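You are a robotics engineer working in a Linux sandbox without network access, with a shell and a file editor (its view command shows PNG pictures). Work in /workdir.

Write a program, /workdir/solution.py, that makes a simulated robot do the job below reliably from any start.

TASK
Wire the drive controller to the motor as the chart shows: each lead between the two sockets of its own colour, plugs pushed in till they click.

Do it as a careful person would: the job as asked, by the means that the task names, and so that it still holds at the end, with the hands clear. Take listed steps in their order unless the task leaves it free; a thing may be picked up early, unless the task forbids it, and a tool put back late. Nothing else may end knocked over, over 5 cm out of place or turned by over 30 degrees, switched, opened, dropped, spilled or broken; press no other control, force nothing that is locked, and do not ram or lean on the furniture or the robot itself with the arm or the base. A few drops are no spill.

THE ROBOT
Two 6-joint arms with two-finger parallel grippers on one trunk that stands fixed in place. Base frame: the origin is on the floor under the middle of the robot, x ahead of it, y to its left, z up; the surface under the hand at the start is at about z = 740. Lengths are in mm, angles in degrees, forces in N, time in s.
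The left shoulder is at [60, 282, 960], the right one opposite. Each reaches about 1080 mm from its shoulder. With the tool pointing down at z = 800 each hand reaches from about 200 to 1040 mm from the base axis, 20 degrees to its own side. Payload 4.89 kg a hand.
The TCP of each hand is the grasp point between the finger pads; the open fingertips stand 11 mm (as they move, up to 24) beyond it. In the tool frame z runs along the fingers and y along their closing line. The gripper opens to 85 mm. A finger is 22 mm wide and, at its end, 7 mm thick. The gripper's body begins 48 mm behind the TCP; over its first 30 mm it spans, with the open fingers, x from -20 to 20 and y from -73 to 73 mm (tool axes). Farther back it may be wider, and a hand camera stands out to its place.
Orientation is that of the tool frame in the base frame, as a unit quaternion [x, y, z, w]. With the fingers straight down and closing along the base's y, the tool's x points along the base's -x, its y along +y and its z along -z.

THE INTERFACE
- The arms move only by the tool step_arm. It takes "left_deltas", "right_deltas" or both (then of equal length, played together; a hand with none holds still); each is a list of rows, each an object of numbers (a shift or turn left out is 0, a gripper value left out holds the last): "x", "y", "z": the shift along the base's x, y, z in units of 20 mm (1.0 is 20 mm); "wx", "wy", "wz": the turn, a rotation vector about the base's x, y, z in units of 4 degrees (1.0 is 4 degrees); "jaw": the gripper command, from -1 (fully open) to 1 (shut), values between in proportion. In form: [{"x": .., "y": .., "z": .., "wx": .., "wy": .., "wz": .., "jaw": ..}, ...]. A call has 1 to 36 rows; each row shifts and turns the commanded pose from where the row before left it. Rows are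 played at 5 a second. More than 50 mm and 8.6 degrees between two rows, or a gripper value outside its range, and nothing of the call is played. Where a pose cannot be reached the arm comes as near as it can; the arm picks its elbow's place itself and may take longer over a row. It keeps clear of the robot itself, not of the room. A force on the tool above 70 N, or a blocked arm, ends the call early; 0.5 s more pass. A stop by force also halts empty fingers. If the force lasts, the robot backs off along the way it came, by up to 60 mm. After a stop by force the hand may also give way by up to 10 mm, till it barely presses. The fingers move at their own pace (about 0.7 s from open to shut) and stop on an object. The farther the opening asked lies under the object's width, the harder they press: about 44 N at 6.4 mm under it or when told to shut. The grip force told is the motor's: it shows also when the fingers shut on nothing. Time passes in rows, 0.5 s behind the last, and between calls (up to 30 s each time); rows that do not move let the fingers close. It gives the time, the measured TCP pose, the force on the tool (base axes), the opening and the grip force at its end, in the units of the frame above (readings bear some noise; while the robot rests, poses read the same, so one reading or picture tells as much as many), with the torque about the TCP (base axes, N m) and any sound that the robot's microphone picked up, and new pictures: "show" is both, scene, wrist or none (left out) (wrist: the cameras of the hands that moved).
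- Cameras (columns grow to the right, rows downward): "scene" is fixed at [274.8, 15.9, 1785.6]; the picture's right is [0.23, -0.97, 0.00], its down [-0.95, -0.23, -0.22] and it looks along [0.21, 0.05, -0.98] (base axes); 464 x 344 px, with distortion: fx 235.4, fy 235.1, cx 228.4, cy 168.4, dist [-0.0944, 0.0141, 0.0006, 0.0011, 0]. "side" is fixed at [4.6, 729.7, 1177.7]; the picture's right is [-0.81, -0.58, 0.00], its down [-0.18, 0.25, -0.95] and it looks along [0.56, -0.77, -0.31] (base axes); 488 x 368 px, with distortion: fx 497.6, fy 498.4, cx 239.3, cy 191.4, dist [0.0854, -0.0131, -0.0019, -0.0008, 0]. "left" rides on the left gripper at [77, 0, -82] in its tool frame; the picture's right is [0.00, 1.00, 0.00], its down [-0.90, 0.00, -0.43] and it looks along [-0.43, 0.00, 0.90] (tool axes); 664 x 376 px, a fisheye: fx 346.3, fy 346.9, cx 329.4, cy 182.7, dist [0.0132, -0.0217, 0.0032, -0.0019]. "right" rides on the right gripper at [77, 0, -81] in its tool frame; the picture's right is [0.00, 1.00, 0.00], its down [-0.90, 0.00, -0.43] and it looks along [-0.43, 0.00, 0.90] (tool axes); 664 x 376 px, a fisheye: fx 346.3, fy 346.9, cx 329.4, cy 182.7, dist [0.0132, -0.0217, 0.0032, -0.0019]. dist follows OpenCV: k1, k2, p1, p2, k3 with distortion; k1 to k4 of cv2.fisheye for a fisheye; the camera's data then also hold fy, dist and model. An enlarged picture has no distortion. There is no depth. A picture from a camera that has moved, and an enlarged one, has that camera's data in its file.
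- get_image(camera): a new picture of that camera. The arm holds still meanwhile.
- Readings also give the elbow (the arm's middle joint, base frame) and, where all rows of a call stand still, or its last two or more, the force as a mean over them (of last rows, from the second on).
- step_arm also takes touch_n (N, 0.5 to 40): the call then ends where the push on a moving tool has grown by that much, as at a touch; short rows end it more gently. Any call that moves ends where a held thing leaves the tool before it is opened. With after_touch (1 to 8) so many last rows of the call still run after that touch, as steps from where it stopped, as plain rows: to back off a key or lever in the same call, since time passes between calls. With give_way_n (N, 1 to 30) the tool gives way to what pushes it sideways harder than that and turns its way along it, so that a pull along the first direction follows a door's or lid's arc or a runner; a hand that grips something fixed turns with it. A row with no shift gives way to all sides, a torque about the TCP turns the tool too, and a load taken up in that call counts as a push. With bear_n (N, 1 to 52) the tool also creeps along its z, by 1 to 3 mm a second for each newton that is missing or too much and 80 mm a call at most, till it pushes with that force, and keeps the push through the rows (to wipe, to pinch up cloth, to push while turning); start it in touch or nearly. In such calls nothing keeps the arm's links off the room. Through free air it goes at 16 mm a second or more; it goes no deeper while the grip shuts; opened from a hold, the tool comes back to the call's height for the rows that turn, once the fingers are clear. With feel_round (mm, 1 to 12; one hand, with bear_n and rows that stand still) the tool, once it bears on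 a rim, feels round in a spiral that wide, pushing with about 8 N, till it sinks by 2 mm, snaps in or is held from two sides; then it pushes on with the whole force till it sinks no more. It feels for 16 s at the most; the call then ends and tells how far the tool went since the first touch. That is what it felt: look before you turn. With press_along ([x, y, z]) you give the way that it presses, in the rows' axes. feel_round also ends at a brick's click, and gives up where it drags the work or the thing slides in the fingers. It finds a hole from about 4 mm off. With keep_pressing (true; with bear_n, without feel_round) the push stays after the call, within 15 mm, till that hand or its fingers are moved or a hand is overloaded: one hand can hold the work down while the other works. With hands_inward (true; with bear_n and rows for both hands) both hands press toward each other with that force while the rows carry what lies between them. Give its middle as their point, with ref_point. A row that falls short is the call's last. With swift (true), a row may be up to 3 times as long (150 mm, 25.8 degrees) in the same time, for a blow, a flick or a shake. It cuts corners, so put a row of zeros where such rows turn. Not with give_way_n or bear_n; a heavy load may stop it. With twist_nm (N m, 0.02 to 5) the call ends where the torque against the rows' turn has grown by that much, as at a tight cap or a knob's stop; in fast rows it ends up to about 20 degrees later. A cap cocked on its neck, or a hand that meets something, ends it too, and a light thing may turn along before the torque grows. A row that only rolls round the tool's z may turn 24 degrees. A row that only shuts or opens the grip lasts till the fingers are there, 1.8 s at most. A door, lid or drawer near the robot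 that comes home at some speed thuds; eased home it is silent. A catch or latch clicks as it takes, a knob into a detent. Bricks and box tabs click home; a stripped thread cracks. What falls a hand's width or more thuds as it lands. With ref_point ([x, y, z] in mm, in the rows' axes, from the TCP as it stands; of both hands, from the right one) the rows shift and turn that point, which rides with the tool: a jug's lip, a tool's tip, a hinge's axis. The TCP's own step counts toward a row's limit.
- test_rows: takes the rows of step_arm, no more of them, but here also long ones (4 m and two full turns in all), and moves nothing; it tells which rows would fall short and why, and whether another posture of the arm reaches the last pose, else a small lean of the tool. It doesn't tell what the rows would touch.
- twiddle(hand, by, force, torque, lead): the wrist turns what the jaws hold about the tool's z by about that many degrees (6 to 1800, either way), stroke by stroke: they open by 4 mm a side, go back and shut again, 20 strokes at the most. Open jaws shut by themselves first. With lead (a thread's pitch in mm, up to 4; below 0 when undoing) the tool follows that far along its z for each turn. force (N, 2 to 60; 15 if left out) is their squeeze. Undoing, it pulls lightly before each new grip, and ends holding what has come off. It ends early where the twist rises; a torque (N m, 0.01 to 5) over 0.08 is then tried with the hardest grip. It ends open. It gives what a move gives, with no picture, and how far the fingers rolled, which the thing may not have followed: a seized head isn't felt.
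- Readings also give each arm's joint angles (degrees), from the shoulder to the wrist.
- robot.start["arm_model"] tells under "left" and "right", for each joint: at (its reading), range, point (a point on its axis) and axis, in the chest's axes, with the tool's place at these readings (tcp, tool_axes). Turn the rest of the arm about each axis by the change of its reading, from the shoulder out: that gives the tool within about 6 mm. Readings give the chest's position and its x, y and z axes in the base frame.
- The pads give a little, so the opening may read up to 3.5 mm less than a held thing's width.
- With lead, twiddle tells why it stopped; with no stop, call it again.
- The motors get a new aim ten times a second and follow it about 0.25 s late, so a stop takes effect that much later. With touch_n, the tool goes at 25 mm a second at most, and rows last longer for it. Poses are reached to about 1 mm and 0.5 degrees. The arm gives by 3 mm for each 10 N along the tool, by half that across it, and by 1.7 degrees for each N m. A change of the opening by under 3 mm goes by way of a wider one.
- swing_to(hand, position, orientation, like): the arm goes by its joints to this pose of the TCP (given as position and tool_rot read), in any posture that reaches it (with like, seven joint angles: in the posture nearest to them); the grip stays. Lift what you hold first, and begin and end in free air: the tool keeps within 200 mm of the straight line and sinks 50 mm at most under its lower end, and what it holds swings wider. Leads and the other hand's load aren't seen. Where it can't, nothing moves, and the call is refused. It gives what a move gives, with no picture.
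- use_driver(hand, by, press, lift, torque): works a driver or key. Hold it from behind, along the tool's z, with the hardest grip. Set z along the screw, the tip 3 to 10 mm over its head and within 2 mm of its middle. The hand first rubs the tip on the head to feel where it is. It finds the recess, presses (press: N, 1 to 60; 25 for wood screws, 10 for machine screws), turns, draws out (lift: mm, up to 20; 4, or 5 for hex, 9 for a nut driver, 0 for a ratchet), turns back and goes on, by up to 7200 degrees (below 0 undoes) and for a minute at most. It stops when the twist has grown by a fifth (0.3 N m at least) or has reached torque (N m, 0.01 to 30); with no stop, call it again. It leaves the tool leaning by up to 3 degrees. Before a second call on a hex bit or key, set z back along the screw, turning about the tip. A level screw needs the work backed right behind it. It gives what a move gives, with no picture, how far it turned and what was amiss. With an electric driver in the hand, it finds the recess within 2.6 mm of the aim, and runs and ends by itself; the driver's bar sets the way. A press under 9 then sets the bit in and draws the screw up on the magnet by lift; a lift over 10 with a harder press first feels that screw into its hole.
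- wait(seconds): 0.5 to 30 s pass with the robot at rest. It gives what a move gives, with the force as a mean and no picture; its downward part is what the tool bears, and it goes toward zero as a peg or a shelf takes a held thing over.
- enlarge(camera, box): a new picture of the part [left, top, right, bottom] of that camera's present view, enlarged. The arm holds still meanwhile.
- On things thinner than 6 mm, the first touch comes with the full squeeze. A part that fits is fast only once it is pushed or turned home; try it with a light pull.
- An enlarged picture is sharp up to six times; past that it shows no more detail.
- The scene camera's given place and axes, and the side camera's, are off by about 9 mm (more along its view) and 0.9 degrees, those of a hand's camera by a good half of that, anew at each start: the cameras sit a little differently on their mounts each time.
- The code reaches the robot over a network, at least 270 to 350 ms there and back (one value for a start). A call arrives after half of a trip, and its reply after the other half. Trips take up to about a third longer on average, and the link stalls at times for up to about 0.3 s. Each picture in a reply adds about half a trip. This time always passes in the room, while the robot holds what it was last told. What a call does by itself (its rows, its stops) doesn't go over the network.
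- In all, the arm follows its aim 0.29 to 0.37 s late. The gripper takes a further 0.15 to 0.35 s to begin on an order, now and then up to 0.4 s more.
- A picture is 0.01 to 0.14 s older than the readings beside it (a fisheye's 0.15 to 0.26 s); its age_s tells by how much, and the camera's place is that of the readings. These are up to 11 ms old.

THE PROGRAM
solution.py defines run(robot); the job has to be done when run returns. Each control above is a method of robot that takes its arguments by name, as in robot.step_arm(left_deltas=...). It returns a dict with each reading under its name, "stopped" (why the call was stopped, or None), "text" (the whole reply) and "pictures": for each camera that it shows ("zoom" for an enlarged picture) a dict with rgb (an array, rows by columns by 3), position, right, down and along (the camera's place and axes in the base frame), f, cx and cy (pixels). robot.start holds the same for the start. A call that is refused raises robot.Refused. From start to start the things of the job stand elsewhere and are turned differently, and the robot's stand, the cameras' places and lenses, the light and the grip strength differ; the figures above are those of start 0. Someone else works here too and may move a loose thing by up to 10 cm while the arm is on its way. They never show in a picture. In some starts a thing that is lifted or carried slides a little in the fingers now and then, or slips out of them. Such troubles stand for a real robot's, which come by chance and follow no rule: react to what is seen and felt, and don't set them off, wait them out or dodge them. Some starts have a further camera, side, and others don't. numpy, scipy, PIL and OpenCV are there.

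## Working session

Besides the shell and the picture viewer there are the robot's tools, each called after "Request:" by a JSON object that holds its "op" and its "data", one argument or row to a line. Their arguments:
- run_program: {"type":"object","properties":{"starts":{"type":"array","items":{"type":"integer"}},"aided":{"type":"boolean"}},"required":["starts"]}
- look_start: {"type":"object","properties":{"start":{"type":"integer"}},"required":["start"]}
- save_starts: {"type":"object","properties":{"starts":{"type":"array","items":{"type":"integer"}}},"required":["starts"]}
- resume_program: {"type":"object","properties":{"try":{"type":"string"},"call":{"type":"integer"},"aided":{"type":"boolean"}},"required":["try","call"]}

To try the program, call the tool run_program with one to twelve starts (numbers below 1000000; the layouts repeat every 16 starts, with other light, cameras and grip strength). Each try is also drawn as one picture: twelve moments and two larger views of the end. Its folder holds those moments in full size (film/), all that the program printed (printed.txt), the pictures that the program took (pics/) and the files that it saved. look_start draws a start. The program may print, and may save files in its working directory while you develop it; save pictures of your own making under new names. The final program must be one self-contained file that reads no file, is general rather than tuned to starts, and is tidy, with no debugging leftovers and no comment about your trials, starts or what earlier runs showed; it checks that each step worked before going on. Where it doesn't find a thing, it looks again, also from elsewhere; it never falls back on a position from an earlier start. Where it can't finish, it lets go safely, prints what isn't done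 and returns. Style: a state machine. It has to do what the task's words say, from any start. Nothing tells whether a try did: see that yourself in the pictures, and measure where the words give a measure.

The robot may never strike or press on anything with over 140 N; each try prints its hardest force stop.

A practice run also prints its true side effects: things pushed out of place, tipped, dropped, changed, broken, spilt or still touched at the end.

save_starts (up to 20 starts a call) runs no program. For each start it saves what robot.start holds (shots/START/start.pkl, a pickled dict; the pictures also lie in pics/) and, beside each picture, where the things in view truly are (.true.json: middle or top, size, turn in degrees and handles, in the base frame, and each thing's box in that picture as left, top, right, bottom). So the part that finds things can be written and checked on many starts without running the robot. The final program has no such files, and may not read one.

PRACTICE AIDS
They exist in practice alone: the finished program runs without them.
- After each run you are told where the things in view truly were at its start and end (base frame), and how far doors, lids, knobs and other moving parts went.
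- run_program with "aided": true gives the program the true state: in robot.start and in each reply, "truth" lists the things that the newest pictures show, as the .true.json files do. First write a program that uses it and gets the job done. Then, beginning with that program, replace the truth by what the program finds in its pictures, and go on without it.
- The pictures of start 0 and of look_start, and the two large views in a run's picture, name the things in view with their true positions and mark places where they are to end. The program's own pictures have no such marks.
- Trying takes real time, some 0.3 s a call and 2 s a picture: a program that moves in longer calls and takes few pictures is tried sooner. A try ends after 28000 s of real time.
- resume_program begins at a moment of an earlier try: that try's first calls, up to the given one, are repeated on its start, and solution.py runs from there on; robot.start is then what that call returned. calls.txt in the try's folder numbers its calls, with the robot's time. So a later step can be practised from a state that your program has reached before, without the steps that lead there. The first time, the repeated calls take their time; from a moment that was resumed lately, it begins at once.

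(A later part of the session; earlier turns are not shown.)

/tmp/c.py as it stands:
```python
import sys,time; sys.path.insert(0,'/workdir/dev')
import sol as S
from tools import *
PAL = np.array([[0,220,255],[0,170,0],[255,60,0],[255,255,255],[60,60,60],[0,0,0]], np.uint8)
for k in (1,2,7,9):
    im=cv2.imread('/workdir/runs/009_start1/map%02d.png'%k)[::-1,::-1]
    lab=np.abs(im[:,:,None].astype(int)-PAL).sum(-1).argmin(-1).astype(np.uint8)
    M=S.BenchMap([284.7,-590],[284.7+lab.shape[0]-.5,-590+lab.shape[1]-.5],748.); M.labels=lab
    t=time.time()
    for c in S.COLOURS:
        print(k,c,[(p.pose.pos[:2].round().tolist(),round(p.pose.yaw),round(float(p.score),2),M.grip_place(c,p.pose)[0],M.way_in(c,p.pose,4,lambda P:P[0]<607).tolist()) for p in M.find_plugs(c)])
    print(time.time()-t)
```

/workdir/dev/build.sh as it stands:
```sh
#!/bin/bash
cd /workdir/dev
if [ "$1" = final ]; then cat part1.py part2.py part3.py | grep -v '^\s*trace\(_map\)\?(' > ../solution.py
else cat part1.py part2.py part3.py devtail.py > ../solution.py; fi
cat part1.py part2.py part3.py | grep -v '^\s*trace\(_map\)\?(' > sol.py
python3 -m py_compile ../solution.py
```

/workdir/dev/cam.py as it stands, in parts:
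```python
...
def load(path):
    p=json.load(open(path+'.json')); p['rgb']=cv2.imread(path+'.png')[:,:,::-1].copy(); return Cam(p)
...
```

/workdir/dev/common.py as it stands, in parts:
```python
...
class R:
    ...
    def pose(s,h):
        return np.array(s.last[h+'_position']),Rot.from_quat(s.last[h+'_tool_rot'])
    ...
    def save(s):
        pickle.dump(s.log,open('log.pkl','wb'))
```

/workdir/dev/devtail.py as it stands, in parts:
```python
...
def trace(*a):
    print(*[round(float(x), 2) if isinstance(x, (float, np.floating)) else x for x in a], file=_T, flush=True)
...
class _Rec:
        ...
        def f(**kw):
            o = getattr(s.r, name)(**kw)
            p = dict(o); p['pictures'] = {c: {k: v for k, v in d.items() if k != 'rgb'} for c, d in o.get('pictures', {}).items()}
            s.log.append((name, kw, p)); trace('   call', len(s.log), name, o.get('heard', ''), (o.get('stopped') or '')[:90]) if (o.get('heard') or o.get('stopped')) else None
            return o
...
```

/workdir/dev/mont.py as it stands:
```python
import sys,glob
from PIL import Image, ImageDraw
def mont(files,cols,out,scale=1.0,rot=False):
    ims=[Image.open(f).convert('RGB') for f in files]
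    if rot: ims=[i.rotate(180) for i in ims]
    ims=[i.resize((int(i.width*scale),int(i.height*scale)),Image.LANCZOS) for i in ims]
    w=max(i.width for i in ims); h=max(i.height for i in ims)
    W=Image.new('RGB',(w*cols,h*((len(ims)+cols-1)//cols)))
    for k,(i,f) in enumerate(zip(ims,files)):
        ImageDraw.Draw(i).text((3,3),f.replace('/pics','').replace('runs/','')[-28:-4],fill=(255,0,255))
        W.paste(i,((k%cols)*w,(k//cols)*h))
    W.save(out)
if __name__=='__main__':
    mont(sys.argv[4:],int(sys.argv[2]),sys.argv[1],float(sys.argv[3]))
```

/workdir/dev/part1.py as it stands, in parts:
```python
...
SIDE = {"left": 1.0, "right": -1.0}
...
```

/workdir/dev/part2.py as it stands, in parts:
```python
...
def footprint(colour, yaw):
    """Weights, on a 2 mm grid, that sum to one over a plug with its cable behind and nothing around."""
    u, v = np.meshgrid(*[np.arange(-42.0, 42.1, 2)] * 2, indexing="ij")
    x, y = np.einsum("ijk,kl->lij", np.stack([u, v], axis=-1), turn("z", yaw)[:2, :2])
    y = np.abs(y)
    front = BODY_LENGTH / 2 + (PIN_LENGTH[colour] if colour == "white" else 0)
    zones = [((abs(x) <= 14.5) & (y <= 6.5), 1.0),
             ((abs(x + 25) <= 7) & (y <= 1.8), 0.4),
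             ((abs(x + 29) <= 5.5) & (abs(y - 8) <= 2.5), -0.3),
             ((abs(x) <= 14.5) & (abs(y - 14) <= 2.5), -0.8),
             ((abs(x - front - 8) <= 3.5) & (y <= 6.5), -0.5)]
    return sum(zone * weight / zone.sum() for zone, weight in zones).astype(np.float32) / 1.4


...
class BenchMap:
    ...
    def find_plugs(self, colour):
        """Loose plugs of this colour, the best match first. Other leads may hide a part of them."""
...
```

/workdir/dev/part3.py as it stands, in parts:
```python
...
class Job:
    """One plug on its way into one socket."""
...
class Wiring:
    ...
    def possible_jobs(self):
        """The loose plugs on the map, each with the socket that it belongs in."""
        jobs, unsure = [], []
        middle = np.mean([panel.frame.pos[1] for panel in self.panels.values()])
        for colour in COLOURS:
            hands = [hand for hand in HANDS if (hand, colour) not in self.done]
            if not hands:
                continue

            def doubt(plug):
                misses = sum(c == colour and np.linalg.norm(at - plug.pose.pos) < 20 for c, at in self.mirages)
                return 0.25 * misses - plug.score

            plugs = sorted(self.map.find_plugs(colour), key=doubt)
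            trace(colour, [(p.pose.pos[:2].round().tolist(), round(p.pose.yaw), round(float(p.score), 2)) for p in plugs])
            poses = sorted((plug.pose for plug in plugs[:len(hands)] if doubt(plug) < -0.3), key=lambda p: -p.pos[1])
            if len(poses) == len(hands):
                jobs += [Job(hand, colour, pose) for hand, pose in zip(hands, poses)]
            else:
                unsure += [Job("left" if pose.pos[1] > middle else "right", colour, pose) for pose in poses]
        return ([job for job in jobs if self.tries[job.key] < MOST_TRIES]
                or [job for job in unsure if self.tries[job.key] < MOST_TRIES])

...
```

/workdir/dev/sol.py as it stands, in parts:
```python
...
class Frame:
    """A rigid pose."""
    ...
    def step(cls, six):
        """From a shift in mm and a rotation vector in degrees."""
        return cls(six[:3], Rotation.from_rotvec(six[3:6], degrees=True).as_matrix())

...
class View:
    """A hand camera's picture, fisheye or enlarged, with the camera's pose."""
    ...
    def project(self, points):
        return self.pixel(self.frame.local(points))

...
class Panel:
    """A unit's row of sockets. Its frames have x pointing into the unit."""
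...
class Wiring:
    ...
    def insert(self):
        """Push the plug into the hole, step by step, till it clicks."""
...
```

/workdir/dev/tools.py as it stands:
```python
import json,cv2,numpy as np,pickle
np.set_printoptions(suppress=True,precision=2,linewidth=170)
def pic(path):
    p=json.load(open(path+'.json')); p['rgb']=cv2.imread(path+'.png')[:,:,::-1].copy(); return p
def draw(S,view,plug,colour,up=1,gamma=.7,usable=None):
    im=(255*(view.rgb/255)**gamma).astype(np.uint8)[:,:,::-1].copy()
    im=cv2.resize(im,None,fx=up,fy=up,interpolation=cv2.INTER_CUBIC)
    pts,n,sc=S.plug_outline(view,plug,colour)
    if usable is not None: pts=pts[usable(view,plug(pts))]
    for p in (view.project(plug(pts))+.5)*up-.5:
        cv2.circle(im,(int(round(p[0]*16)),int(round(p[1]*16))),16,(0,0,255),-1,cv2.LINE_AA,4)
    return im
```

```bash
cd /workdir/dev; python3 - <<'E'
s=open('part2.py').read()
s=s.replace('''[((abs(x) <= 14.5) & (y <= 6.5), 1.0),
''','''[((abs(x) <= 14.5) & (y <= 6.5), 0.3),
             ((abs(x) <= 14.5) & (abs(y - 5.2) <= 1.5), 0.8),
''').replace("(y <= 1.8), 0.4)","(y <= 1.8), 0.3)")
open('part2.py','w').write(s)
E
./build.sh; sed -i 's/,M.grip_place.*tolist()) for/) for/' /tmp/c.py; python3 /tmp/c.py; cd ../runs/009_start1; python3 ../../dev/mont.py /tmp/m.png 2 0.7 map07.png map09.png pics/190_right.png pics/145_left.png
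```

```text
1 yellow [([581.0, -174.0], 18, 1.0), ([527.0, 10.0], 18, 0.98), ([501.0, -2.0], -144, 0.6)]
1 green [([565.0, -226.0], 6, 1.0), ([545.0, 48.0], 6, 0.99), ([415.0, -184.0], -90, 0.65), ([411.0, 14.0], 90, 0.61)]
1 blue [([581.0, -276.0], 0, 1.0), ([565.0, 116.0], 0, 0.99), ([409.0, 14.0], 84, 0.71), ([407.0, -82.0], -96, 0.64)]
1 white [([569.0, -326.0], -6, 0.99), ([595.0, 166.0], 0, 0.99)]
2.0995445251464844
2 yellow [([527.0, 10.0], 18, 0.98), ([583.0, -174.0], 18, 0.89), ([501.0, -2.0], -144, 0.6)]
2 green [([543.0, 48.0], 6, 1.0), ([473.0, -150.0], -60, 0.63), ([447.0, -104.0], 120, 0.6)]
2 blue [([563.0, 116.0], 0, 1.0), ([581.0, -276.0], 0, 1.0), ([413.0, 18.0], 90, 0.63)]
2 white [([571.0, -326.0], -6, 0.99), ([597.0, 168.0], 0, 0.99)]
2.2763559818267822
7 yellow [([587.0, -170.0], 6, 0.87)]
7 green [([475.0, -108.0], -90, 0.67), ([593.0, -178.0], 24, 0.61), ([495.0, -138.0], 102, 0.6)]
7 blue [([583.0, -276.0], 0, 0.91), ([487.0, -6.0], 78, 0.63), ([477.0, -56.0], -96, 0.62)]
7 white [([621.0, 160.0], 0, 1.0)]
2.2996559143066406
9 yellow [([583.0, -172.0], 0, 0.87), ([621.0, 2.0], -6, 0.61)]
9 green [([591.0, -180.0], 24, 0.62)]
9 blue [([623.0, -336.0], -6, 0.98)]
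9 white [([649.0, -418.0], 174, 0.64), ([545.0, -322.0], 138, 0.61)]
2.2510056495666504
```

View /tmp/m.png

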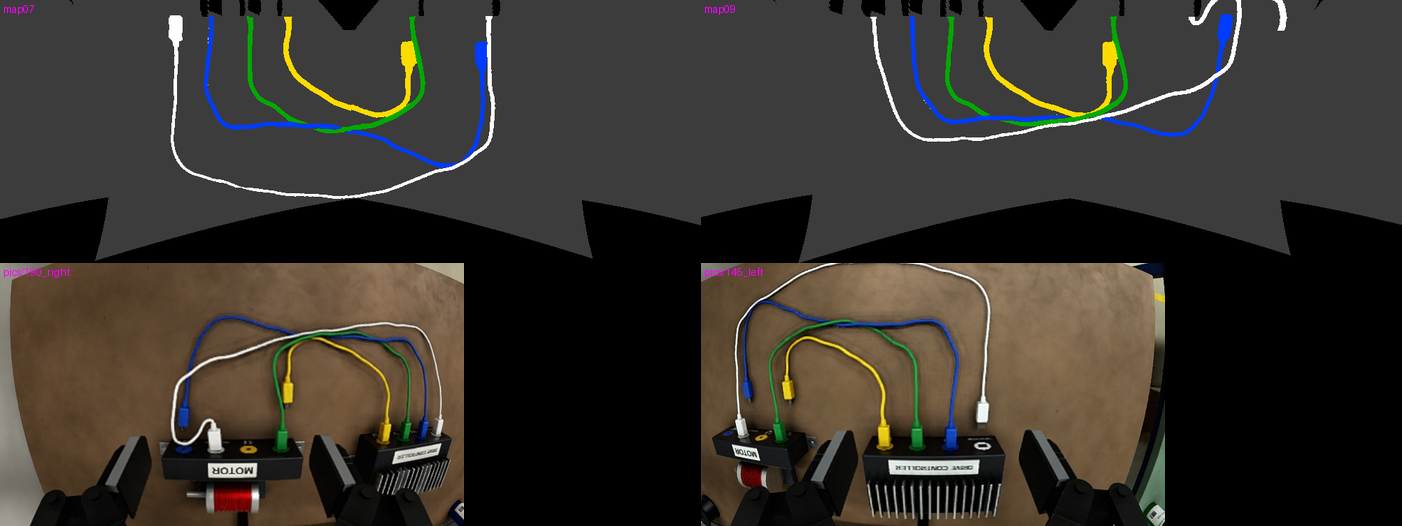

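```bash
cd /workdir/dev; python3 - <<'E'
s=open('part3.py').read()
old=s[s.index("            plugs = sorted(self.map.find_plugs(colour), key=doubt)"):s.index("        return ([job for job in jobs if self.tries")]
new='''            plugs = sorted(self.map.find_plugs(colour), key=belief, reverse=True)[:len(hands)]
            trace(colour, [(p.pose.pos[:2].round().tolist(), round(p.pose.yaw), round(float(p.score), 2)) for p in plugs])
            if len(plugs) == len(hands) and belief(plugs[-1]) > 0.75:
                plugs.sort(key=lambda plug: -plug.pose.pos[1])
                jobs += [Job(hand, colour, plug.pose) for hand, plug in zip(hands, plugs)]
            elif plugs and belief(plugs[0]) > 0.45:
                nearest = max(hands, key=lambda hand: SIDE[hand] * (plugs[0].pose.pos[1] - middle))
                unsure.append(Job(nearest, colour, plugs[0].pose))
'''
s=s.replace(old,new).replace("def doubt(plug):","def belief(plug):").replace("return 0.25 * misses - plug.score","return plug.score - 0.15 * misses")
open('part3.py','w').write(s)
E
./build.sh
```

```text
(no output)
```

Request:
{"op": "run_program", "data": {
  "starts": [16,17,22,25,26,29],
  "aided": true
}}

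```text
start 16: the program ran to its end; ended at 452 s after 186 calls; force stops 0; side effects: none; picture: runs/010_start16/film.png
truly, at the start (base frame, mm): yellow lead middle [311.0, -51.0, 743.0]; yellow plug middle [388.0, 46.0, 748.0], turned -89.0 degrees; yellow plug middle [391.0, -144.0, 748.0], turned -89.0 degrees; green lead middle [278.0, -29.0, 743.0]; green plug middle [391.0, 111.0, 748.0], turned -92.0 degrees; green plug middle [381.0, -178.0, 748.0], turned -91.0 degrees; blue lead middle [274.0, -55.0, 743.0]; blue plug middle [397.0, 150.0, 748.0], turned -86.0 degrees; blue plug middle [428.0, -239.0, 748.0], turned -86.0 degrees; white lead middle [259.0, -68.0, 742.0]; white plug middle [411.0, 188.0, 748.0], turned -86.0 degrees; white plug middle [443.0, -301.0, 748.0], turned -86.0 degrees; wire reel middle [820.0, -590.0, 770.0], turned -76.0 degrees; aerosol can middle [830.0, 520.0, 837.0], turned -104.0 degrees
truly, at the end (base frame, mm): yellow lead middle [435.0, -65.0, 770.0]; yellow plug middle [499.0, 54.0, 780.0], turned -88.0 degrees; yellow plug middle [499.0, -185.0, 780.0], turned -91.0 degrees; green lead middle [382.0, -14.0, 758.0]; green plug middle [499.0, 105.0, 780.0], turned -90.0 degrees; green plug middle [499.0, -135.0, 780.0], turned -90.0 degrees; blue lead middle [370.0, -59.0, 754.0]; blue plug middle [499.0, 155.0, 780.0], turned -90.0 degrees; blue plug middle [498.0, -284.0, 780.0], turned -93.0 degrees; white lead middle [317.0, -37.0, 751.0]; white plug middle [500.0, 205.0, 780.0], turned -90.0 degrees; white plug middle [500.0, -235.0, 780.0], turned -90.0 degrees

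start 17: the program ran to its end; ended at 499 s after 219 calls; force stops 0; side effects: none; picture: runs/010_start17/film.png
truly, at the start (base frame, mm): yellow lead middle [478.0, -107.0, 743.0]; yellow plug middle [525.0, 7.0, 748.0], turned -73.0 degrees; yellow plug middle [581.0, -175.0, 748.0], turned -73.0 degrees; green lead middle [443.0, -100.0, 744.0]; green plug middle [544.0, 45.0, 748.0], turned -88.0 degrees; green plug middle [563.0, -226.0, 748.0], turned -82.0 degrees; blue lead middle [440.0, -85.0, 744.0]; blue plug middle [563.0, 114.0, 748.0], turned -92.0 degrees; blue plug middle [582.0, -276.0, 748.0], turned -88.0 degrees; white lead middle [417.0, -72.0, 742.0]; white plug middle [598.0, 163.0, 748.0], turned -93.0 degrees; white plug middle [571.0, -326.0, 748.0], turned -93.0 degrees
truly, at the end (base frame, mm): yellow lead middle [584.0, -115.0, 774.0]; yellow plug middle [649.0, 5.0, 780.0], turned -89.0 degrees; yellow plug middle [649.0, -234.0, 780.0], turned -91.0 degrees; green lead middle [535.0, -73.0, 756.0]; green plug middle [649.0, 55.0, 780.0], turned -90.0 degrees; green plug middle [648.0, -186.0, 780.0], turned -87.0 degrees; blue lead middle [524.0, -113.0, 754.0]; blue plug middle [649.0, 105.0, 780.0], turned -90.0 degrees; blue plug middle [649.0, -335.0, 780.0], turned -90.0 degrees; white lead middle [474.0, -74.0, 750.0]; white plug middle [650.0, 155.0, 780.0], turned -90.0 degrees; white plug middle [650.0, -285.0, 780.0], turned -90.0 degrees

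start 22: the program ran to its end; ended at 528 s after 219 calls; force stops 0; side effects: none; picture: runs/010_start22/film.png
truly, at the start (base frame, mm): yellow lead middle [295.0, 20.0, 747.0]; yellow plug middle [343.0, 144.0, 754.0], turned -66.0 degrees; yellow plug middle [392.0, -61.0, 749.0], turned -79.0 degrees; green lead middle [348.0, 38.0, 744.0]; green plug middle [456.0, 190.0, 748.0], turned -84.0 degrees; green plug middle [459.0, -99.0, 748.0], turned -86.0 degrees; blue lead middle [271.0, -69.0, 746.0]; blue plug middle [450.0, 89.0, 748.0], turned -102.0 degrees; blue plug middle [365.0, -284.0, 748.0], turned -100.0 degrees; white lead middle [294.0, -105.0, 742.0]; white plug middle [458.0, 144.0, 748.0], turned -89.0 degrees; white plug middle [467.0, -346.0, 748.0], turned -89.0 degrees
truly, at the end (base frame, mm): yellow lead middle [431.0, -115.0, 768.0]; yellow plug middle [499.0, 4.0, 780.0], turned -88.0 degrees; yellow plug middle [499.0, -234.0, 780.0], turned -91.0 degrees; green lead middle [407.0, -34.0, 761.0]; green plug middle [499.0, 55.0, 780.0], turned -90.0 degrees; green plug middle [499.0, -185.0, 780.0], turned -90.0 degrees; blue lead middle [400.0, -83.0, 761.0]; blue plug middle [499.0, 105.0, 780.0], turned -90.0 degrees; blue plug middle [499.0, -335.0, 780.0], turned -91.0 degrees; white lead middle [320.0, -94.0, 750.0]; white plug middle [500.0, 155.0, 780.0], turned -90.0 degrees; white plug middle [501.0, -285.0, 780.0], turned -90.0 degrees

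start 25: the program ran to its end; ended at 423 s after 184 calls; force stops 0; side effects: none; picture: runs/010_start25/film.png
truly, at the start (base frame, mm): yellow lead middle [481.0, -96.0, 743.0]; yellow plug middle [548.0, 7.0, 748.0], turned -83.0 degrees; yellow plug middle [570.0, -181.0, 748.0], turned -83.0 degrees; green lead middle [393.0, -108.0, 743.0]; green plug middle [487.0, 47.0, 748.0], turned -85.0 degrees; green plug middle [515.0, -242.0, 748.0], turned -84.0 degrees; blue lead middle [358.0, -64.0, 744.0]; blue plug middle [528.0, 105.0, 748.0], turned -100.0 degrees; blue plug middle [460.0, -280.0, 748.0], turned -100.0 degrees; white lead middle [375.0, -58.0, 742.0]; white plug middle [533.0, 192.0, 748.0], turned -88.0 degrees; white plug middle [552.0, -297.0, 748.0], turned -90.0 degrees
truly, at the end (base frame, mm): yellow lead middle [536.0, -114.0, 769.0]; yellow plug middle [599.0, 5.0, 780.0], turned -89.0 degrees; yellow plug middle [599.0, -234.0, 780.0], turned -92.0 degrees; green lead middle [483.0, -70.0, 756.0]; green plug middle [599.0, 55.0, 780.0], turned -90.0 degrees; green plug middle [598.0, -185.0, 779.0], turned -90.0 degrees; blue lead middle [474.0, -112.0, 757.0]; blue plug middle [599.0, 105.0, 780.0], turned -90.0 degrees; blue plug middle [599.0, -335.0, 779.0], turned -90.0 degrees; white lead middle [415.0, -61.0, 750.0]; white plug middle [600.0, 155.0, 780.0], turned -90.0 degrees; white plug middle [600.0, -285.0, 779.0], turned -90.0 degrees

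start 26: the program ran to its end; ended at 434 s after 185 calls; force stops 0; side effects: none; picture: runs/010_start26/film.png
truly, at the start (base frame, mm): yellow lead middle [330.0, 23.0, 745.0]; yellow plug middle [418.0, 107.0, 748.0], turned -97.0 degrees; yellow plug middle [400.0, -73.0, 749.0], turned -92.0 degrees; green lead middle [330.0, -3.0, 745.0]; green plug middle [411.0, 158.0, 748.0], turned -79.0 degrees; green plug middle [459.0, -127.0, 748.0], turned -81.0 degrees; blue lead middle [250.0, 39.0, 743.0]; blue plug middle [408.0, 218.0, 748.0], turned -96.0 degrees; blue plug middle [366.0, -170.0, 748.0], turned -96.0 degrees; white lead middle [337.0, 74.0, 746.0]; white plug middle [441.0, 326.0, 748.0], turned -89.0 degrees; white plug middle [448.0, -164.0, 748.0], turned -89.0 degrees; aerosol can middle [830.0, 570.0, 837.0], turned -104.0 degrees
truly, at the end (base frame, mm): yellow lead middle [433.0, -14.0, 769.0]; yellow plug middle [499.0, 105.0, 780.0], turned -89.0 degrees; yellow plug middle [499.0, -134.0, 780.0], turned -91.0 degrees; green lead middle [414.0, 13.0, 762.0]; green plug middle [499.0, 155.0, 780.0], turned -90.0 degrees; green plug middle [499.0, -85.0, 780.0], turned -90.0 degrees; blue lead middle [373.0, -15.0, 755.0]; blue plug middle [499.0, 205.0, 780.0], turned -90.0 degrees; blue plug middle [499.0, -235.0, 780.0], turned -90.0 degrees; white lead middle [383.0, 45.0, 759.0]; white plug middle [500.0, 255.0, 780.0], turned -90.0 degrees; white plug middle [500.0, -185.0, 780.0], turned -90.0 degrees

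start 29: the program ran to its end; ended at 612 s after 265 calls; force stops 0; side effects: none; picture: runs/010_start29/film.png
truly, at the start (base frame, mm): yellow lead middle [336.0, 34.0, 743.0]; yellow plug middle [430.0, 113.0, 748.0], turned -100.0 degrees; yellow plug middle [396.0, -74.0, 748.0], turned -100.0 degrees; green lead middle [262.0, 31.0, 746.0]; green plug middle [388.0, 163.0, 748.0], turned -95.0 degrees; green plug middle [353.0, -123.0, 748.0], turned -95.0 degrees; blue lead middle [318.0, 98.0, 743.0]; blue plug middle [443.0, 301.0, 748.0], turned -86.0 degrees; blue plug middle [469.0, -89.0, 748.0], turned -86.0 degrees; white lead middle [281.0, -12.0, 742.0]; white plug middle [422.0, 249.0, 748.0], turned -84.0 degrees; white plug middle [470.0, -239.0, 748.0], turned -84.0 degrees; aerosol can middle [830.0, 570.0, 837.0], turned -104.0 degrees
truly, at the end (base frame, mm): yellow lead middle [434.0, -15.0, 774.0]; yellow plug middle [499.0, 104.0, 780.0], turned -88.0 degrees; yellow plug middle [499.0, -135.0, 780.0], turned -91.0 degrees; green lead middle [384.0, 32.0, 757.0]; green plug middle [499.0, 155.0, 780.0], turned -90.0 degrees; green plug middle [499.0, -85.0, 780.0], turned -90.0 degrees; blue lead middle [339.0, 79.0, 749.0]; blue plug middle [499.0, 205.0, 780.0], turned -90.0 degrees; blue plug middle [469.0, -89.0, 748.0], turned -86.0 degrees; white lead middle [323.0, 1.0, 751.0]; white plug middle [500.0, 255.0, 780.0], turned -89.0 degrees; white plug middle [500.0, -185.0, 781.0], turned -90.0 degrees
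Not done: the blue plug of the right unit.
```

```bash
ls /workdir/runs
```

```text
002_start1
003_start1
004_start1
005_start1
006_start0
006_start10
006_start11
006_start12
006_start13
006_start14
006_start2
006_start4
006_start5
006_start6
006_start7
006_start9
007_start1
008_start1
009_start1
010_start16
010_start17
010_start22
010_start25
010_start26
010_start29
```

```bash
cd /workdir; cat > dev/summ.py <<'E'
import sys,re
for d in sys.argv[1:]:
    L=open(d+'/trace.txt').read().split('\n'); out=[]; cur=None; grips=[]
    normal='aim reach grasp carry measure align insert test let_go rise survey'.split()
    jobs=[]
    for l in L:
        if l.startswith('JOB'): cur=[l.split()[1][0]+l.split()[2][0],[],None]; jobs.append(cur)
        elif l.startswith('== ') and cur:
            cur[1].append(l.split()[1]); cur[2]=cur[2] or l.split()[-1]
        elif l.startswith('grip '): grips.append(float(l.split()[2]))
        elif 'Traceback' in l: out.append('CRASH')
    for n,st,at in jobs:
        while st and st[-1] in('inspect','finish'): st=st[:-1]
        out.append(n if st==normal else n+at+'['+' '.join(s for s in st if s not in('rise','survey'))+']')
    print(d.split('/')[-1],'grip %.0f'%(sum(grips)/max(len(grips),1)),' '.join(out))
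E
python3 dev/summ.py runs/010_*; grep -h "^seat\|share" runs/010_start17/trace.txt | tail -16; tail -60 runs/010_start29/trace.txt | grep -v "seat\|share" | cut -c1-200
```

```text
010_start16 grip 30 rb ry ly lw lg lb rg@132[aim reach grasp carry measure align insert test withdraw measure align insert test let_go] rw
010_start17 grip 29 rg@9[aim reach grasp carry measure align insert test withdraw measure align insert test let_go] rw lb lg lw ly rb ry lw@194[regrip grasp straighten insert test let_go]
010_start22 grip 38 ly@9[aim reach grasp] lb rw ry lg@83[aim reach grasp carry measure align insert test withdraw measure align insert test let_go] rg lw rb@155[aim reach grasp carry measure align insert test withdraw measure align insert test withdraw measure align insert test let_go] ly
010_start25 grip 26 ry ly rg lb lw rb lg rw
010_start26 grip 38 rg rb rw@50[aim reach grasp carry measure align insert withdraw measure align insert test let_go] ly lb lg lw ry
010_start29 grip 38 lw rw rg ly lb lg ry rb@156[aim] rb@159[aim] rb@162[aim] rb@165[aim inspect] rb@175[aim] rb@178[aim] rb@181[aim inspect] ly@197[regrip grasp straighten insert test let_go inspect inspect inspect inspect inspect inspect]
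  share 0.94
seat left yellow [-0.05  0.39  0.53 -2.83  0.95  0.77]
  share 0.82
seat left green [ 0.36  0.69 -0.13 -1.11  1.1   0.07]
  share 0.79
seat left blue [-0.01  0.59  0.23  3.07  2.23  0.78]
  share 0.91
seat left white [-0.5  -0.07  1.69  0.22 -0.65 -0.66]
  share 0.78
seat right yellow [ 0.23  0.73 -0.46  1.65  2.58 -0.74]
  share 0.54
seat right green [-0.19 -1.39  1.    1.76  0.76  2.28]
  share 1.0
seat right blue [ 0.42  0.2   0.05 -1.54 -0.68  0.12]
  share 0.98
seat right white [ 0.19 -0.08 -0.61  0.67 -0.65  0.33]
== survey 569.9 @243
blue [([472.0, -86.0], 12, 0.84)]
== inspect 573.8 @244
== survey 581.7 @250
blue [([470.0, -88.0], 6, 0.81)]
== inspect 586.2 @251
== survey 593.9 @257
blue [([468.0, -88.0], 6, 0.89)]
== inspect 598.5 @258
== finish 606.4 @264
```

```bash
cd /workdir; grep -A4 "JOB right blue" runs/010_start29/trace.txt | grep "^aim" ; grep "^blue" runs/010_start29/trace.txt | cut -c1-120 | head -12; ls runs/010_start29/pics/*zoom.png | sed -n 15,17p; ls runs/010_start29/map* | wc -l;  awk '/JOB right green/,/== let_go/' runs/010_start16/trace.txt | cut -c1-200
```

```text
aim [470.15 -87.91 747.95   0.     0.     6.  ] 0.0 TRUE [469.0, -89.0, 748.0] 4.0 90
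aim [470.15 -87.91 747.95   0.     0.     6.  ] 0.0 TRUE [469.0, -89.0, 748.0] 4.0 90
aim [278.15 128.09 747.95   0.     0.    96.  ] 0.0 TRUE [499.0, 205.0, 780.0] 0.0 90
aim [470.15 -87.91 747.95   0.     0.     6.  ] 0.0 TRUE [469.0, -89.0, 748.0] 4.0 90
aim [380.15 -93.91 747.95   0.     0.   174.  ] 0.0 TRUE [469.0, -89.0, 748.0] 4.0 90
aim [280.15 132.09 747.95   0.     0.    96.  ] 0.0 TRUE [499.0, 205.0, 780.0] 0.0 90
aim [382.15 -93.91 747.95   0.     0.   174.  ] 0.0 TRUE [469.0, -89.0, 748.0] 4.0 90
blue [([442.0, 302.0], 6, 1.0), ([468.0, -88.0], 6, 1.0)]
blue [([470.0, -88.0], 6, 1.0), ([444.0, 302.0], 6, 1.0)]
blue [([468.0, -88.0], 6, 1.0), ([444.0, 302.0], 6, 0.99)]
blue [([442.0, 302.0], 6, 1.0), ([468.0, -88.0], 6, 0.82)]
blue [([444.0, 302.0], 6, 1.0), ([468.0, -88.0], 6, 0.84)]
blue [([468.0, -88.0], 6, 0.82)]
blue [([468.0, -88.0], 6, 0.83)]
blue [([470.0, -88.0], 6, 0.81)]
blue [([470.0, -88.0], 6, 0.81)]
blue [([278.0, 128.0], 96, 0.61)]
blue [([470.0, -88.0], 6, 0.81)]
blue [([470.0, -88.0], 6, 0.82)]
runs/010_start29/pics/208_zoom.png
runs/010_start29/pics/209_zoom.png
runs/010_start29/pics/211_zoom.png
38
JOB right green 1
== aim 326.6 @132
aim [ 382.59 -181.02  746.93   -0.      0.75   -8.81] 1.0 TRUE [382.0, -181.0, 748.0] -8.0 90
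plan 4 25.0 False [-4  0]
== reach 331.6 @135
reach [-0.73  0.3  15.64] [ 0.2 -0.6  0. ] TRUE [382.0, -181.0, 748.0] -8.0 90
== grasp 340.6 @138
down [ 0.27 -0.3  -0.36] [0.4 0.3 0.5]
grip 16.1 29.6 bare 1.0 TRUE [382.0, -181.0, 748.0] -8.0 90
== carry 344.4 @140
carry [ 0.09 -0.27 -0.15] 16.1 TRUE [447.0, -136.0, 802.0] 0.0 90
== measure 351.4 @141
held [-3.65  0.   17.85] [-0.03 -0.86 -0.27 -0.02  0.24  0.22] 0.96 [ 447.89 -136.82  800.8     0.09    0.14   -0.44] TRUE [447.0, -136.0, 802.0] 0.0 90
== align 351.4 @142
error [0.06 0.02 0.17]
== insert 356.0 @143
push depth 2.59 [-3.38 -1.53 -1.48]  TRUE [492.0, -135.0, 780.0] 0.0 89
   call 145 step_arm snap 
push depth 9.7 [-10.36  -0.5    2.35] snap TRUE [499.0, -135.0, 780.0] 0.0 89
== test 360.7 @145
home 9.76 [-11.86  -0.19   0.55] TRUE [499.0, -135.0, 780.0] 0.0 89
pull 9.68 [ 2.77  1.25 -1.9 ] snap TRUE [499.0, -135.0, 780.0] 0.0 90
== withdraw 366.0 @148
   call 149 step_arm pop 
== measure 369.8 @149
held [-3.62 -0.85 18.12] [-0.09  0.13  0.24 -0.01  0.87 -0.14] 0.98 [ 445.7  -135.8   803.04   -0.26    1.01   -0.7 ] TRUE [445.0, -135.0, 803.0] -1.0 89
== align 369.8 @150
error [ 0.19 -0.27  0.53]
== insert 374.4 @151
push depth 2.66 [-3.67 -1.37  1.  ]  TRUE [492.0, -135.0, 780.0] 0.0 90
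   call 153 step_arm snap 
push depth 9.93 [-9.16 -1.79  2.17] snap TRUE [499.0, -135.0, 780.0] 0.0 90
== test 379.1 @153
home 9.99 [-12.5   -0.37   2.88] TRUE [499.0, -135.0, 780.0] 0.0 90
pull 9.94 [ 5.14 -0.13 -1.83] snap TRUE [499.0, -135.0, 780.0] 0.0 91
rest 9.87 [0.48 0.08 0.2 ] TRUE [499.0, -135.0, 780.0] 0.0 90
== let_go 386.1 @157
```

```bash
cd /workdir/runs/010_start29; ls pics | grep png | tr '\n' ' ' | cut -c900-1500; python3 ../../dev/mont.py /tmp/m.png 3 1.0 map15.png map16.png map18.png; python3 - <<'E'
from PIL import Image
im=Image.open('/tmp/m.png'); print(im.size)
E
```

```text
149_zoom.png 154_left.png 155_left.png 157_zoom.png 158_left.png 168_left.png 168_right.png 170_right.png 171_zoom.png 177_right.png 178_right.png 179_zoom.png 180_right.png 181_right.png 182_right.png 192_left.png 192_right.png 195_right.png 196_left.png 196_right.png 198_right.png 199_left.png 199_right.png 201_right.png 202_left.png 202_right.png 205_right.png 206_left.png 206_right.png 207_left.png 207_right.png 208_zoom.png 209_zoom.png 210_left.png 210_right.png 211_zoom.png 212_zoom.png 213_left.png 213_right.png 216_right.png 217_left.png 217_right.png 219_right.png 220_left.png 220_rig
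(3000, 377)
```

```bash
cd /workdir/runs/010_start29; python3 ../../dev/mont.py /tmp/m1.png 2 1.0 pics/195_right.png map16.png; python3 -c "
from PIL import Image
a=Image.open('/tmp/m1.png').crop((0,0,930,376)); a.save('/tmp/m.png')"
```

```text
(no output)
```

View /tmp/m.png

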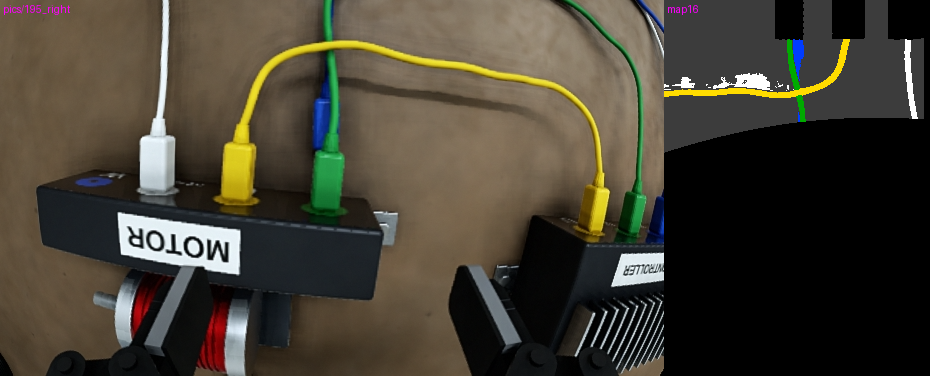

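```bash
cd /workdir; f(){ cut -c1-190 | grep -v "^==\|^   call\|share"; }; echo 22; awk '/JOB left yellow 1/,/== survey/' runs/010_start22/trace.txt | f; echo 26; awk '/JOB right white 1/,/== let_go/' runs/010_start26/trace.txt | f; echo 17; grep -m1 -B1 "seat left white" runs/010_start17/trace.txt;  awk '/JOB left white 2/,/== let_go/' runs/010_start17/trace.txt | f; echo 29; grep -B1 "seat left yellow" runs/010_start29/trace.txt | head -5;  awk '/JOB left yellow 2/,/== let_go/' runs/010_start29/trace.txt | f
```

```text
22
JOB left yellow 1
aim [344.7  144.02 751.09   0.67   1.06  22.44] 0.43 TRUE [343.0, 144.0, 754.0] 24.0 86
plan 4 25.0 True [-4 -4]
reach [ 0.9  -0.7  12.11] [ 1.2 -0.2  3.3] TRUE [343.0, 146.0, 753.0] 24.0 90
down [ 0.5  -0.1   7.01] [ 0.  -0.1 -1. ]
26
JOB right white 1
aim [ 445.84 -163.77  746.55   -0.07    2.44    0.65] 0.95 TRUE [448.0, -164.0, 748.0] 1.0 90
plan 4 27.0 False [-4  0]
reach [ 0.46  0.01 16.21] [0.  0.6 0.4] TRUE [448.0, -164.0, 748.0] 1.0 90
down [0.26 0.01 0.61] [-0.6 -0.2 -0.1]
grip 17.9 37.5 bare 1.0 TRUE [448.0, -164.0, 748.0] 1.0 90
carry [ 0.18 -0.07 -0.36] 17.9 TRUE [446.0, -185.0, 802.0] 0.0 90
held [-3.6   0.   18.62] [  3.01  -0.25  -4.37   0.02 -13.62  -0.07] 0.79 [ 447.55 -184.88  797.52   -0.48  -13.62   -0.39] TRUE [446.0, -185.0, 802.0] 0.0 90
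error [-0.4   1.12  0.58]
error [-0.53 -0.13 -0.34]
push depth 2.45 [-3.29  0.37  1.5 ]  TRUE [489.0, -185.0, 784.0] 0.0 76
push depth 8.11 [-20.09  -0.54  10.91]  TRUE [495.0, -185.0, 785.0] 0.0 78
push depth 9.22 [-28.57   3.02   7.6 ]  TRUE [496.0, -185.0, 785.0] 1.0 77
held [-6.6  -0.29 22.99] [-1.84  0.07  4.88  0.02 11.67  0.24] 1.0 [ 454.42 -185.63  805.17    0.46   10.46    0.27] TRUE [456.0, -186.0, 805.0] 0.0 79
error [ 0.67  0.28 -0.64]
push depth 2.4 [-2.65  0.19 -1.21]  TRUE [491.0, -185.0, 780.0] 0.0 90
push depth 11.83 [-10.37  -1.11   1.11] snap TRUE [500.0, -185.0, 780.0] 0.0 90
home 11.93 [-12.96   0.24   2.49] TRUE [500.0, -185.0, 780.0] 0.0 90
pull 11.85 [ 6.41  1.65 -2.02] snap TRUE [500.0, -185.0, 780.0] 0.0 90
rest 11.84 [-2.48  0.79 -0.2 ] TRUE [500.0, -185.0, 780.0] 0.0 90
17
  share 0.72
seat left white [-1.4  -0.69  2.83  3.12 -1.84 -1.54]
JOB left white 2
down [-1.81  0.34  1.75] [-0.4 -0.6 -0.2]
grip 17.9 29.0 bare 0.95 TRUE [649.0, 155.0, 780.0] -1.0 89
push depth 9.43 [12.09  3.12  0.48]  TRUE [648.0, 155.0, 781.0] 0.0 88
push depth 9.14 [-0.14  3.83  3.98]  TRUE [648.0, 155.0, 781.0] 1.0 88
push depth 10.01 [-11.84   2.84   7.13]  TRUE [649.0, 155.0, 781.0] 0.0 87
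push depth 11.43 [-16.2    2.41   5.55]  TRUE [650.0, 155.0, 781.0] 0.0 87
push depth 11.71 [-20.6    1.68   5.73]  TRUE [650.0, 155.0, 781.0] 0.0 88
push depth 11.93 [-23.06   1.21   4.41]  TRUE [650.0, 155.0, 781.0] 0.0 88
push depth 12.09 [-25.28   0.64   2.9 ]  TRUE [650.0, 155.0, 781.0] 0.0 88
home 12.03 [-19.47  -1.33   1.34] TRUE [650.0, 155.0, 781.0] 0.0 89
pull 11.99 [ 5.63 -2.2  -5.38]  TRUE [650.0, 155.0, 780.0] 0.0 90
rest 11.91 [-2.48 -0.65  0.14] TRUE [650.0, 155.0, 780.0] 0.0 89
29
  share 0.94
seat left yellow [ 0.1   0.11  0.39 -1.75  0.27  1.82]
--
  share 0.95
seat left yellow [ 0.07 -0.09  0.06 -1.54  0.03  1.6 ]
JOB left yellow 2
down [ 0.06  0.05 -0.7 ] [-0.5  0.   0.8]
grip 16.1 37.7 bare 1.0 TRUE [499.0, 104.0, 780.0] 2.0 90
push depth 7.75 [ 9.   -2.8   2.26]  TRUE [497.0, 105.0, 780.0] 0.0 89
push depth 7.78 [-0.48 -1.03  2.59]  TRUE [496.0, 105.0, 780.0] 0.0 89
push depth 7.94 [-8.93 -0.84  4.9 ]  TRUE [497.0, 105.0, 781.0] 0.0 89
push depth 9.97 [-13.97  -1.24   6.42]  TRUE [499.0, 105.0, 781.0] 0.0 88
push depth 10.04 [-16.62  -1.31   4.8 ]  TRUE [499.0, 105.0, 781.0] 0.0 88
push depth 10.03 [-23.3   -0.45   5.6 ]  TRUE [499.0, 105.0, 781.0] 0.0 88
push depth 10.09 [-27.67   0.96   4.82]  TRUE [499.0, 105.0, 781.0] 0.0 88
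home 10.03 [-16.55  -1.9   -0.6 ] TRUE [499.0, 105.0, 781.0] 0.0 88
pull 10.05 [ 5.59  0.14 -7.98]  TRUE [499.0, 105.0, 780.0] 0.0 89
rest 9.98 [ 0.19 -0.31 -3.44] TRUE [499.0, 105.0, 780.0] 0.0 89
```

```bash
cd /workdir; cat >> dev/tools.py <<'E'
def zooms(run):
    """call number -> (picture dict with rgb) for all enlarged pictures"""
    import glob
    D=pickle.load(open(f'/workdir/runs/{run}/log.pkl','rb')); fs=sorted(glob.glob(f'/workdir/runs/{run}/pics/*_zoom.png'))
    idx=[i+1 for i,(n,k,o) in enumerate(D['log']) if n=='enlarge']
    assert len(idx)==len(fs),(len(idx),len(fs))
    return D,{i:f[:-4] for i,f in zip(idx,fs)}
def zview(S,D,Z,i):
    h=D['log'][i-1][1]['camera']; return S.View(pic(Z[i]),S.Frame.step(D['mounts'][h]))
def toolat(S,D,i,h):
    from scipy.spatial.transform import Rotation as R
    while h+'_position' not in D['log'][i-1][2]: i-=1
    o=D['log'][i-1][2]; return S.Frame(o[h+'_position'],R.from_quat(o[h+'_tool_rot']).as_matrix())
E
grep -n "== measure\|== inspect\|== aim" runs/010_start26/trace.txt | sed -n 5,7p;  grep "== inspect\|seat left yellow" runs/010_start29/trace.txt | head -8; grep "== inspect" runs/010_start17/trace.txt
cat > /tmp/b.py <<'E'
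import sys; sys.path.insert(0,'/workdir/dev')
import sol as S
from tools import *
ims=[]
D,Z=zooms('010_start26'); i=min(k for k in Z if k>56); print(i)
ims.append(draw(S,zview(S,D,Z,i),S.Frame.step(np.array([447.55,-184.88,797.52,-0.48,-13.62,-0.39])),'white'))
D,Z=zooms('010_start22'); i=min(Z)
ims.append(draw(S,zview(S,D,Z,i),S.Frame.step(np.array([344.7,144.02,751.09,0.67,1.06,22.44])),'yellow'))
D,Z=zooms('010_start17'); ks=[k for k in Z if k>186][:4]; print(ks)
seat=S.Panel(D['panels']['left']).seat('white')
for i in ks[0::2]:
    v=zview(S,D,Z,i); im=draw(S,v,seat@S.Frame.step(np.array([-1.4,-0.69,2.83,3.12,-1.84,-1.54])),'white',3); c=(v.project(seat.pos)*3).astype(int)
    im=cv2.copyMakeBorder(im,400,400,400,400,0); ims.append(im[c[1]+400-332:c[1]+400+332,c[0]+400-200:c[0]+400+200])
cv2.imwrite('/tmp/m.png',np.hstack([ims[0][:,130:540],ims[1][:,100:560]]+ims[2:]))
E
python3 /tmp/b.py
```

```text
74:== aim 130.0 @50
84:== measure 152.7 @59
94:== measure 170.5 @66
== inspect 410.9 @168
seat left yellow [ 0.1   0.11  0.39 -1.75  0.27  1.82]
== inspect 463.7 @184
seat left yellow [ 0.07 -0.09  0.06 -1.54  0.03  1.6 ]
== inspect 476.3 @191
seat left yellow [-0.36  0.91  2.24 -2.99 -1.25  2.5 ]
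== inspect 525.0 @216
seat left yellow [-0.12  0.1   0.67 -0.13  0.25  2.22]
== inspect 441.4 @188
== inspect 486.0 @212
60
[190, 191, 193, 194]
```

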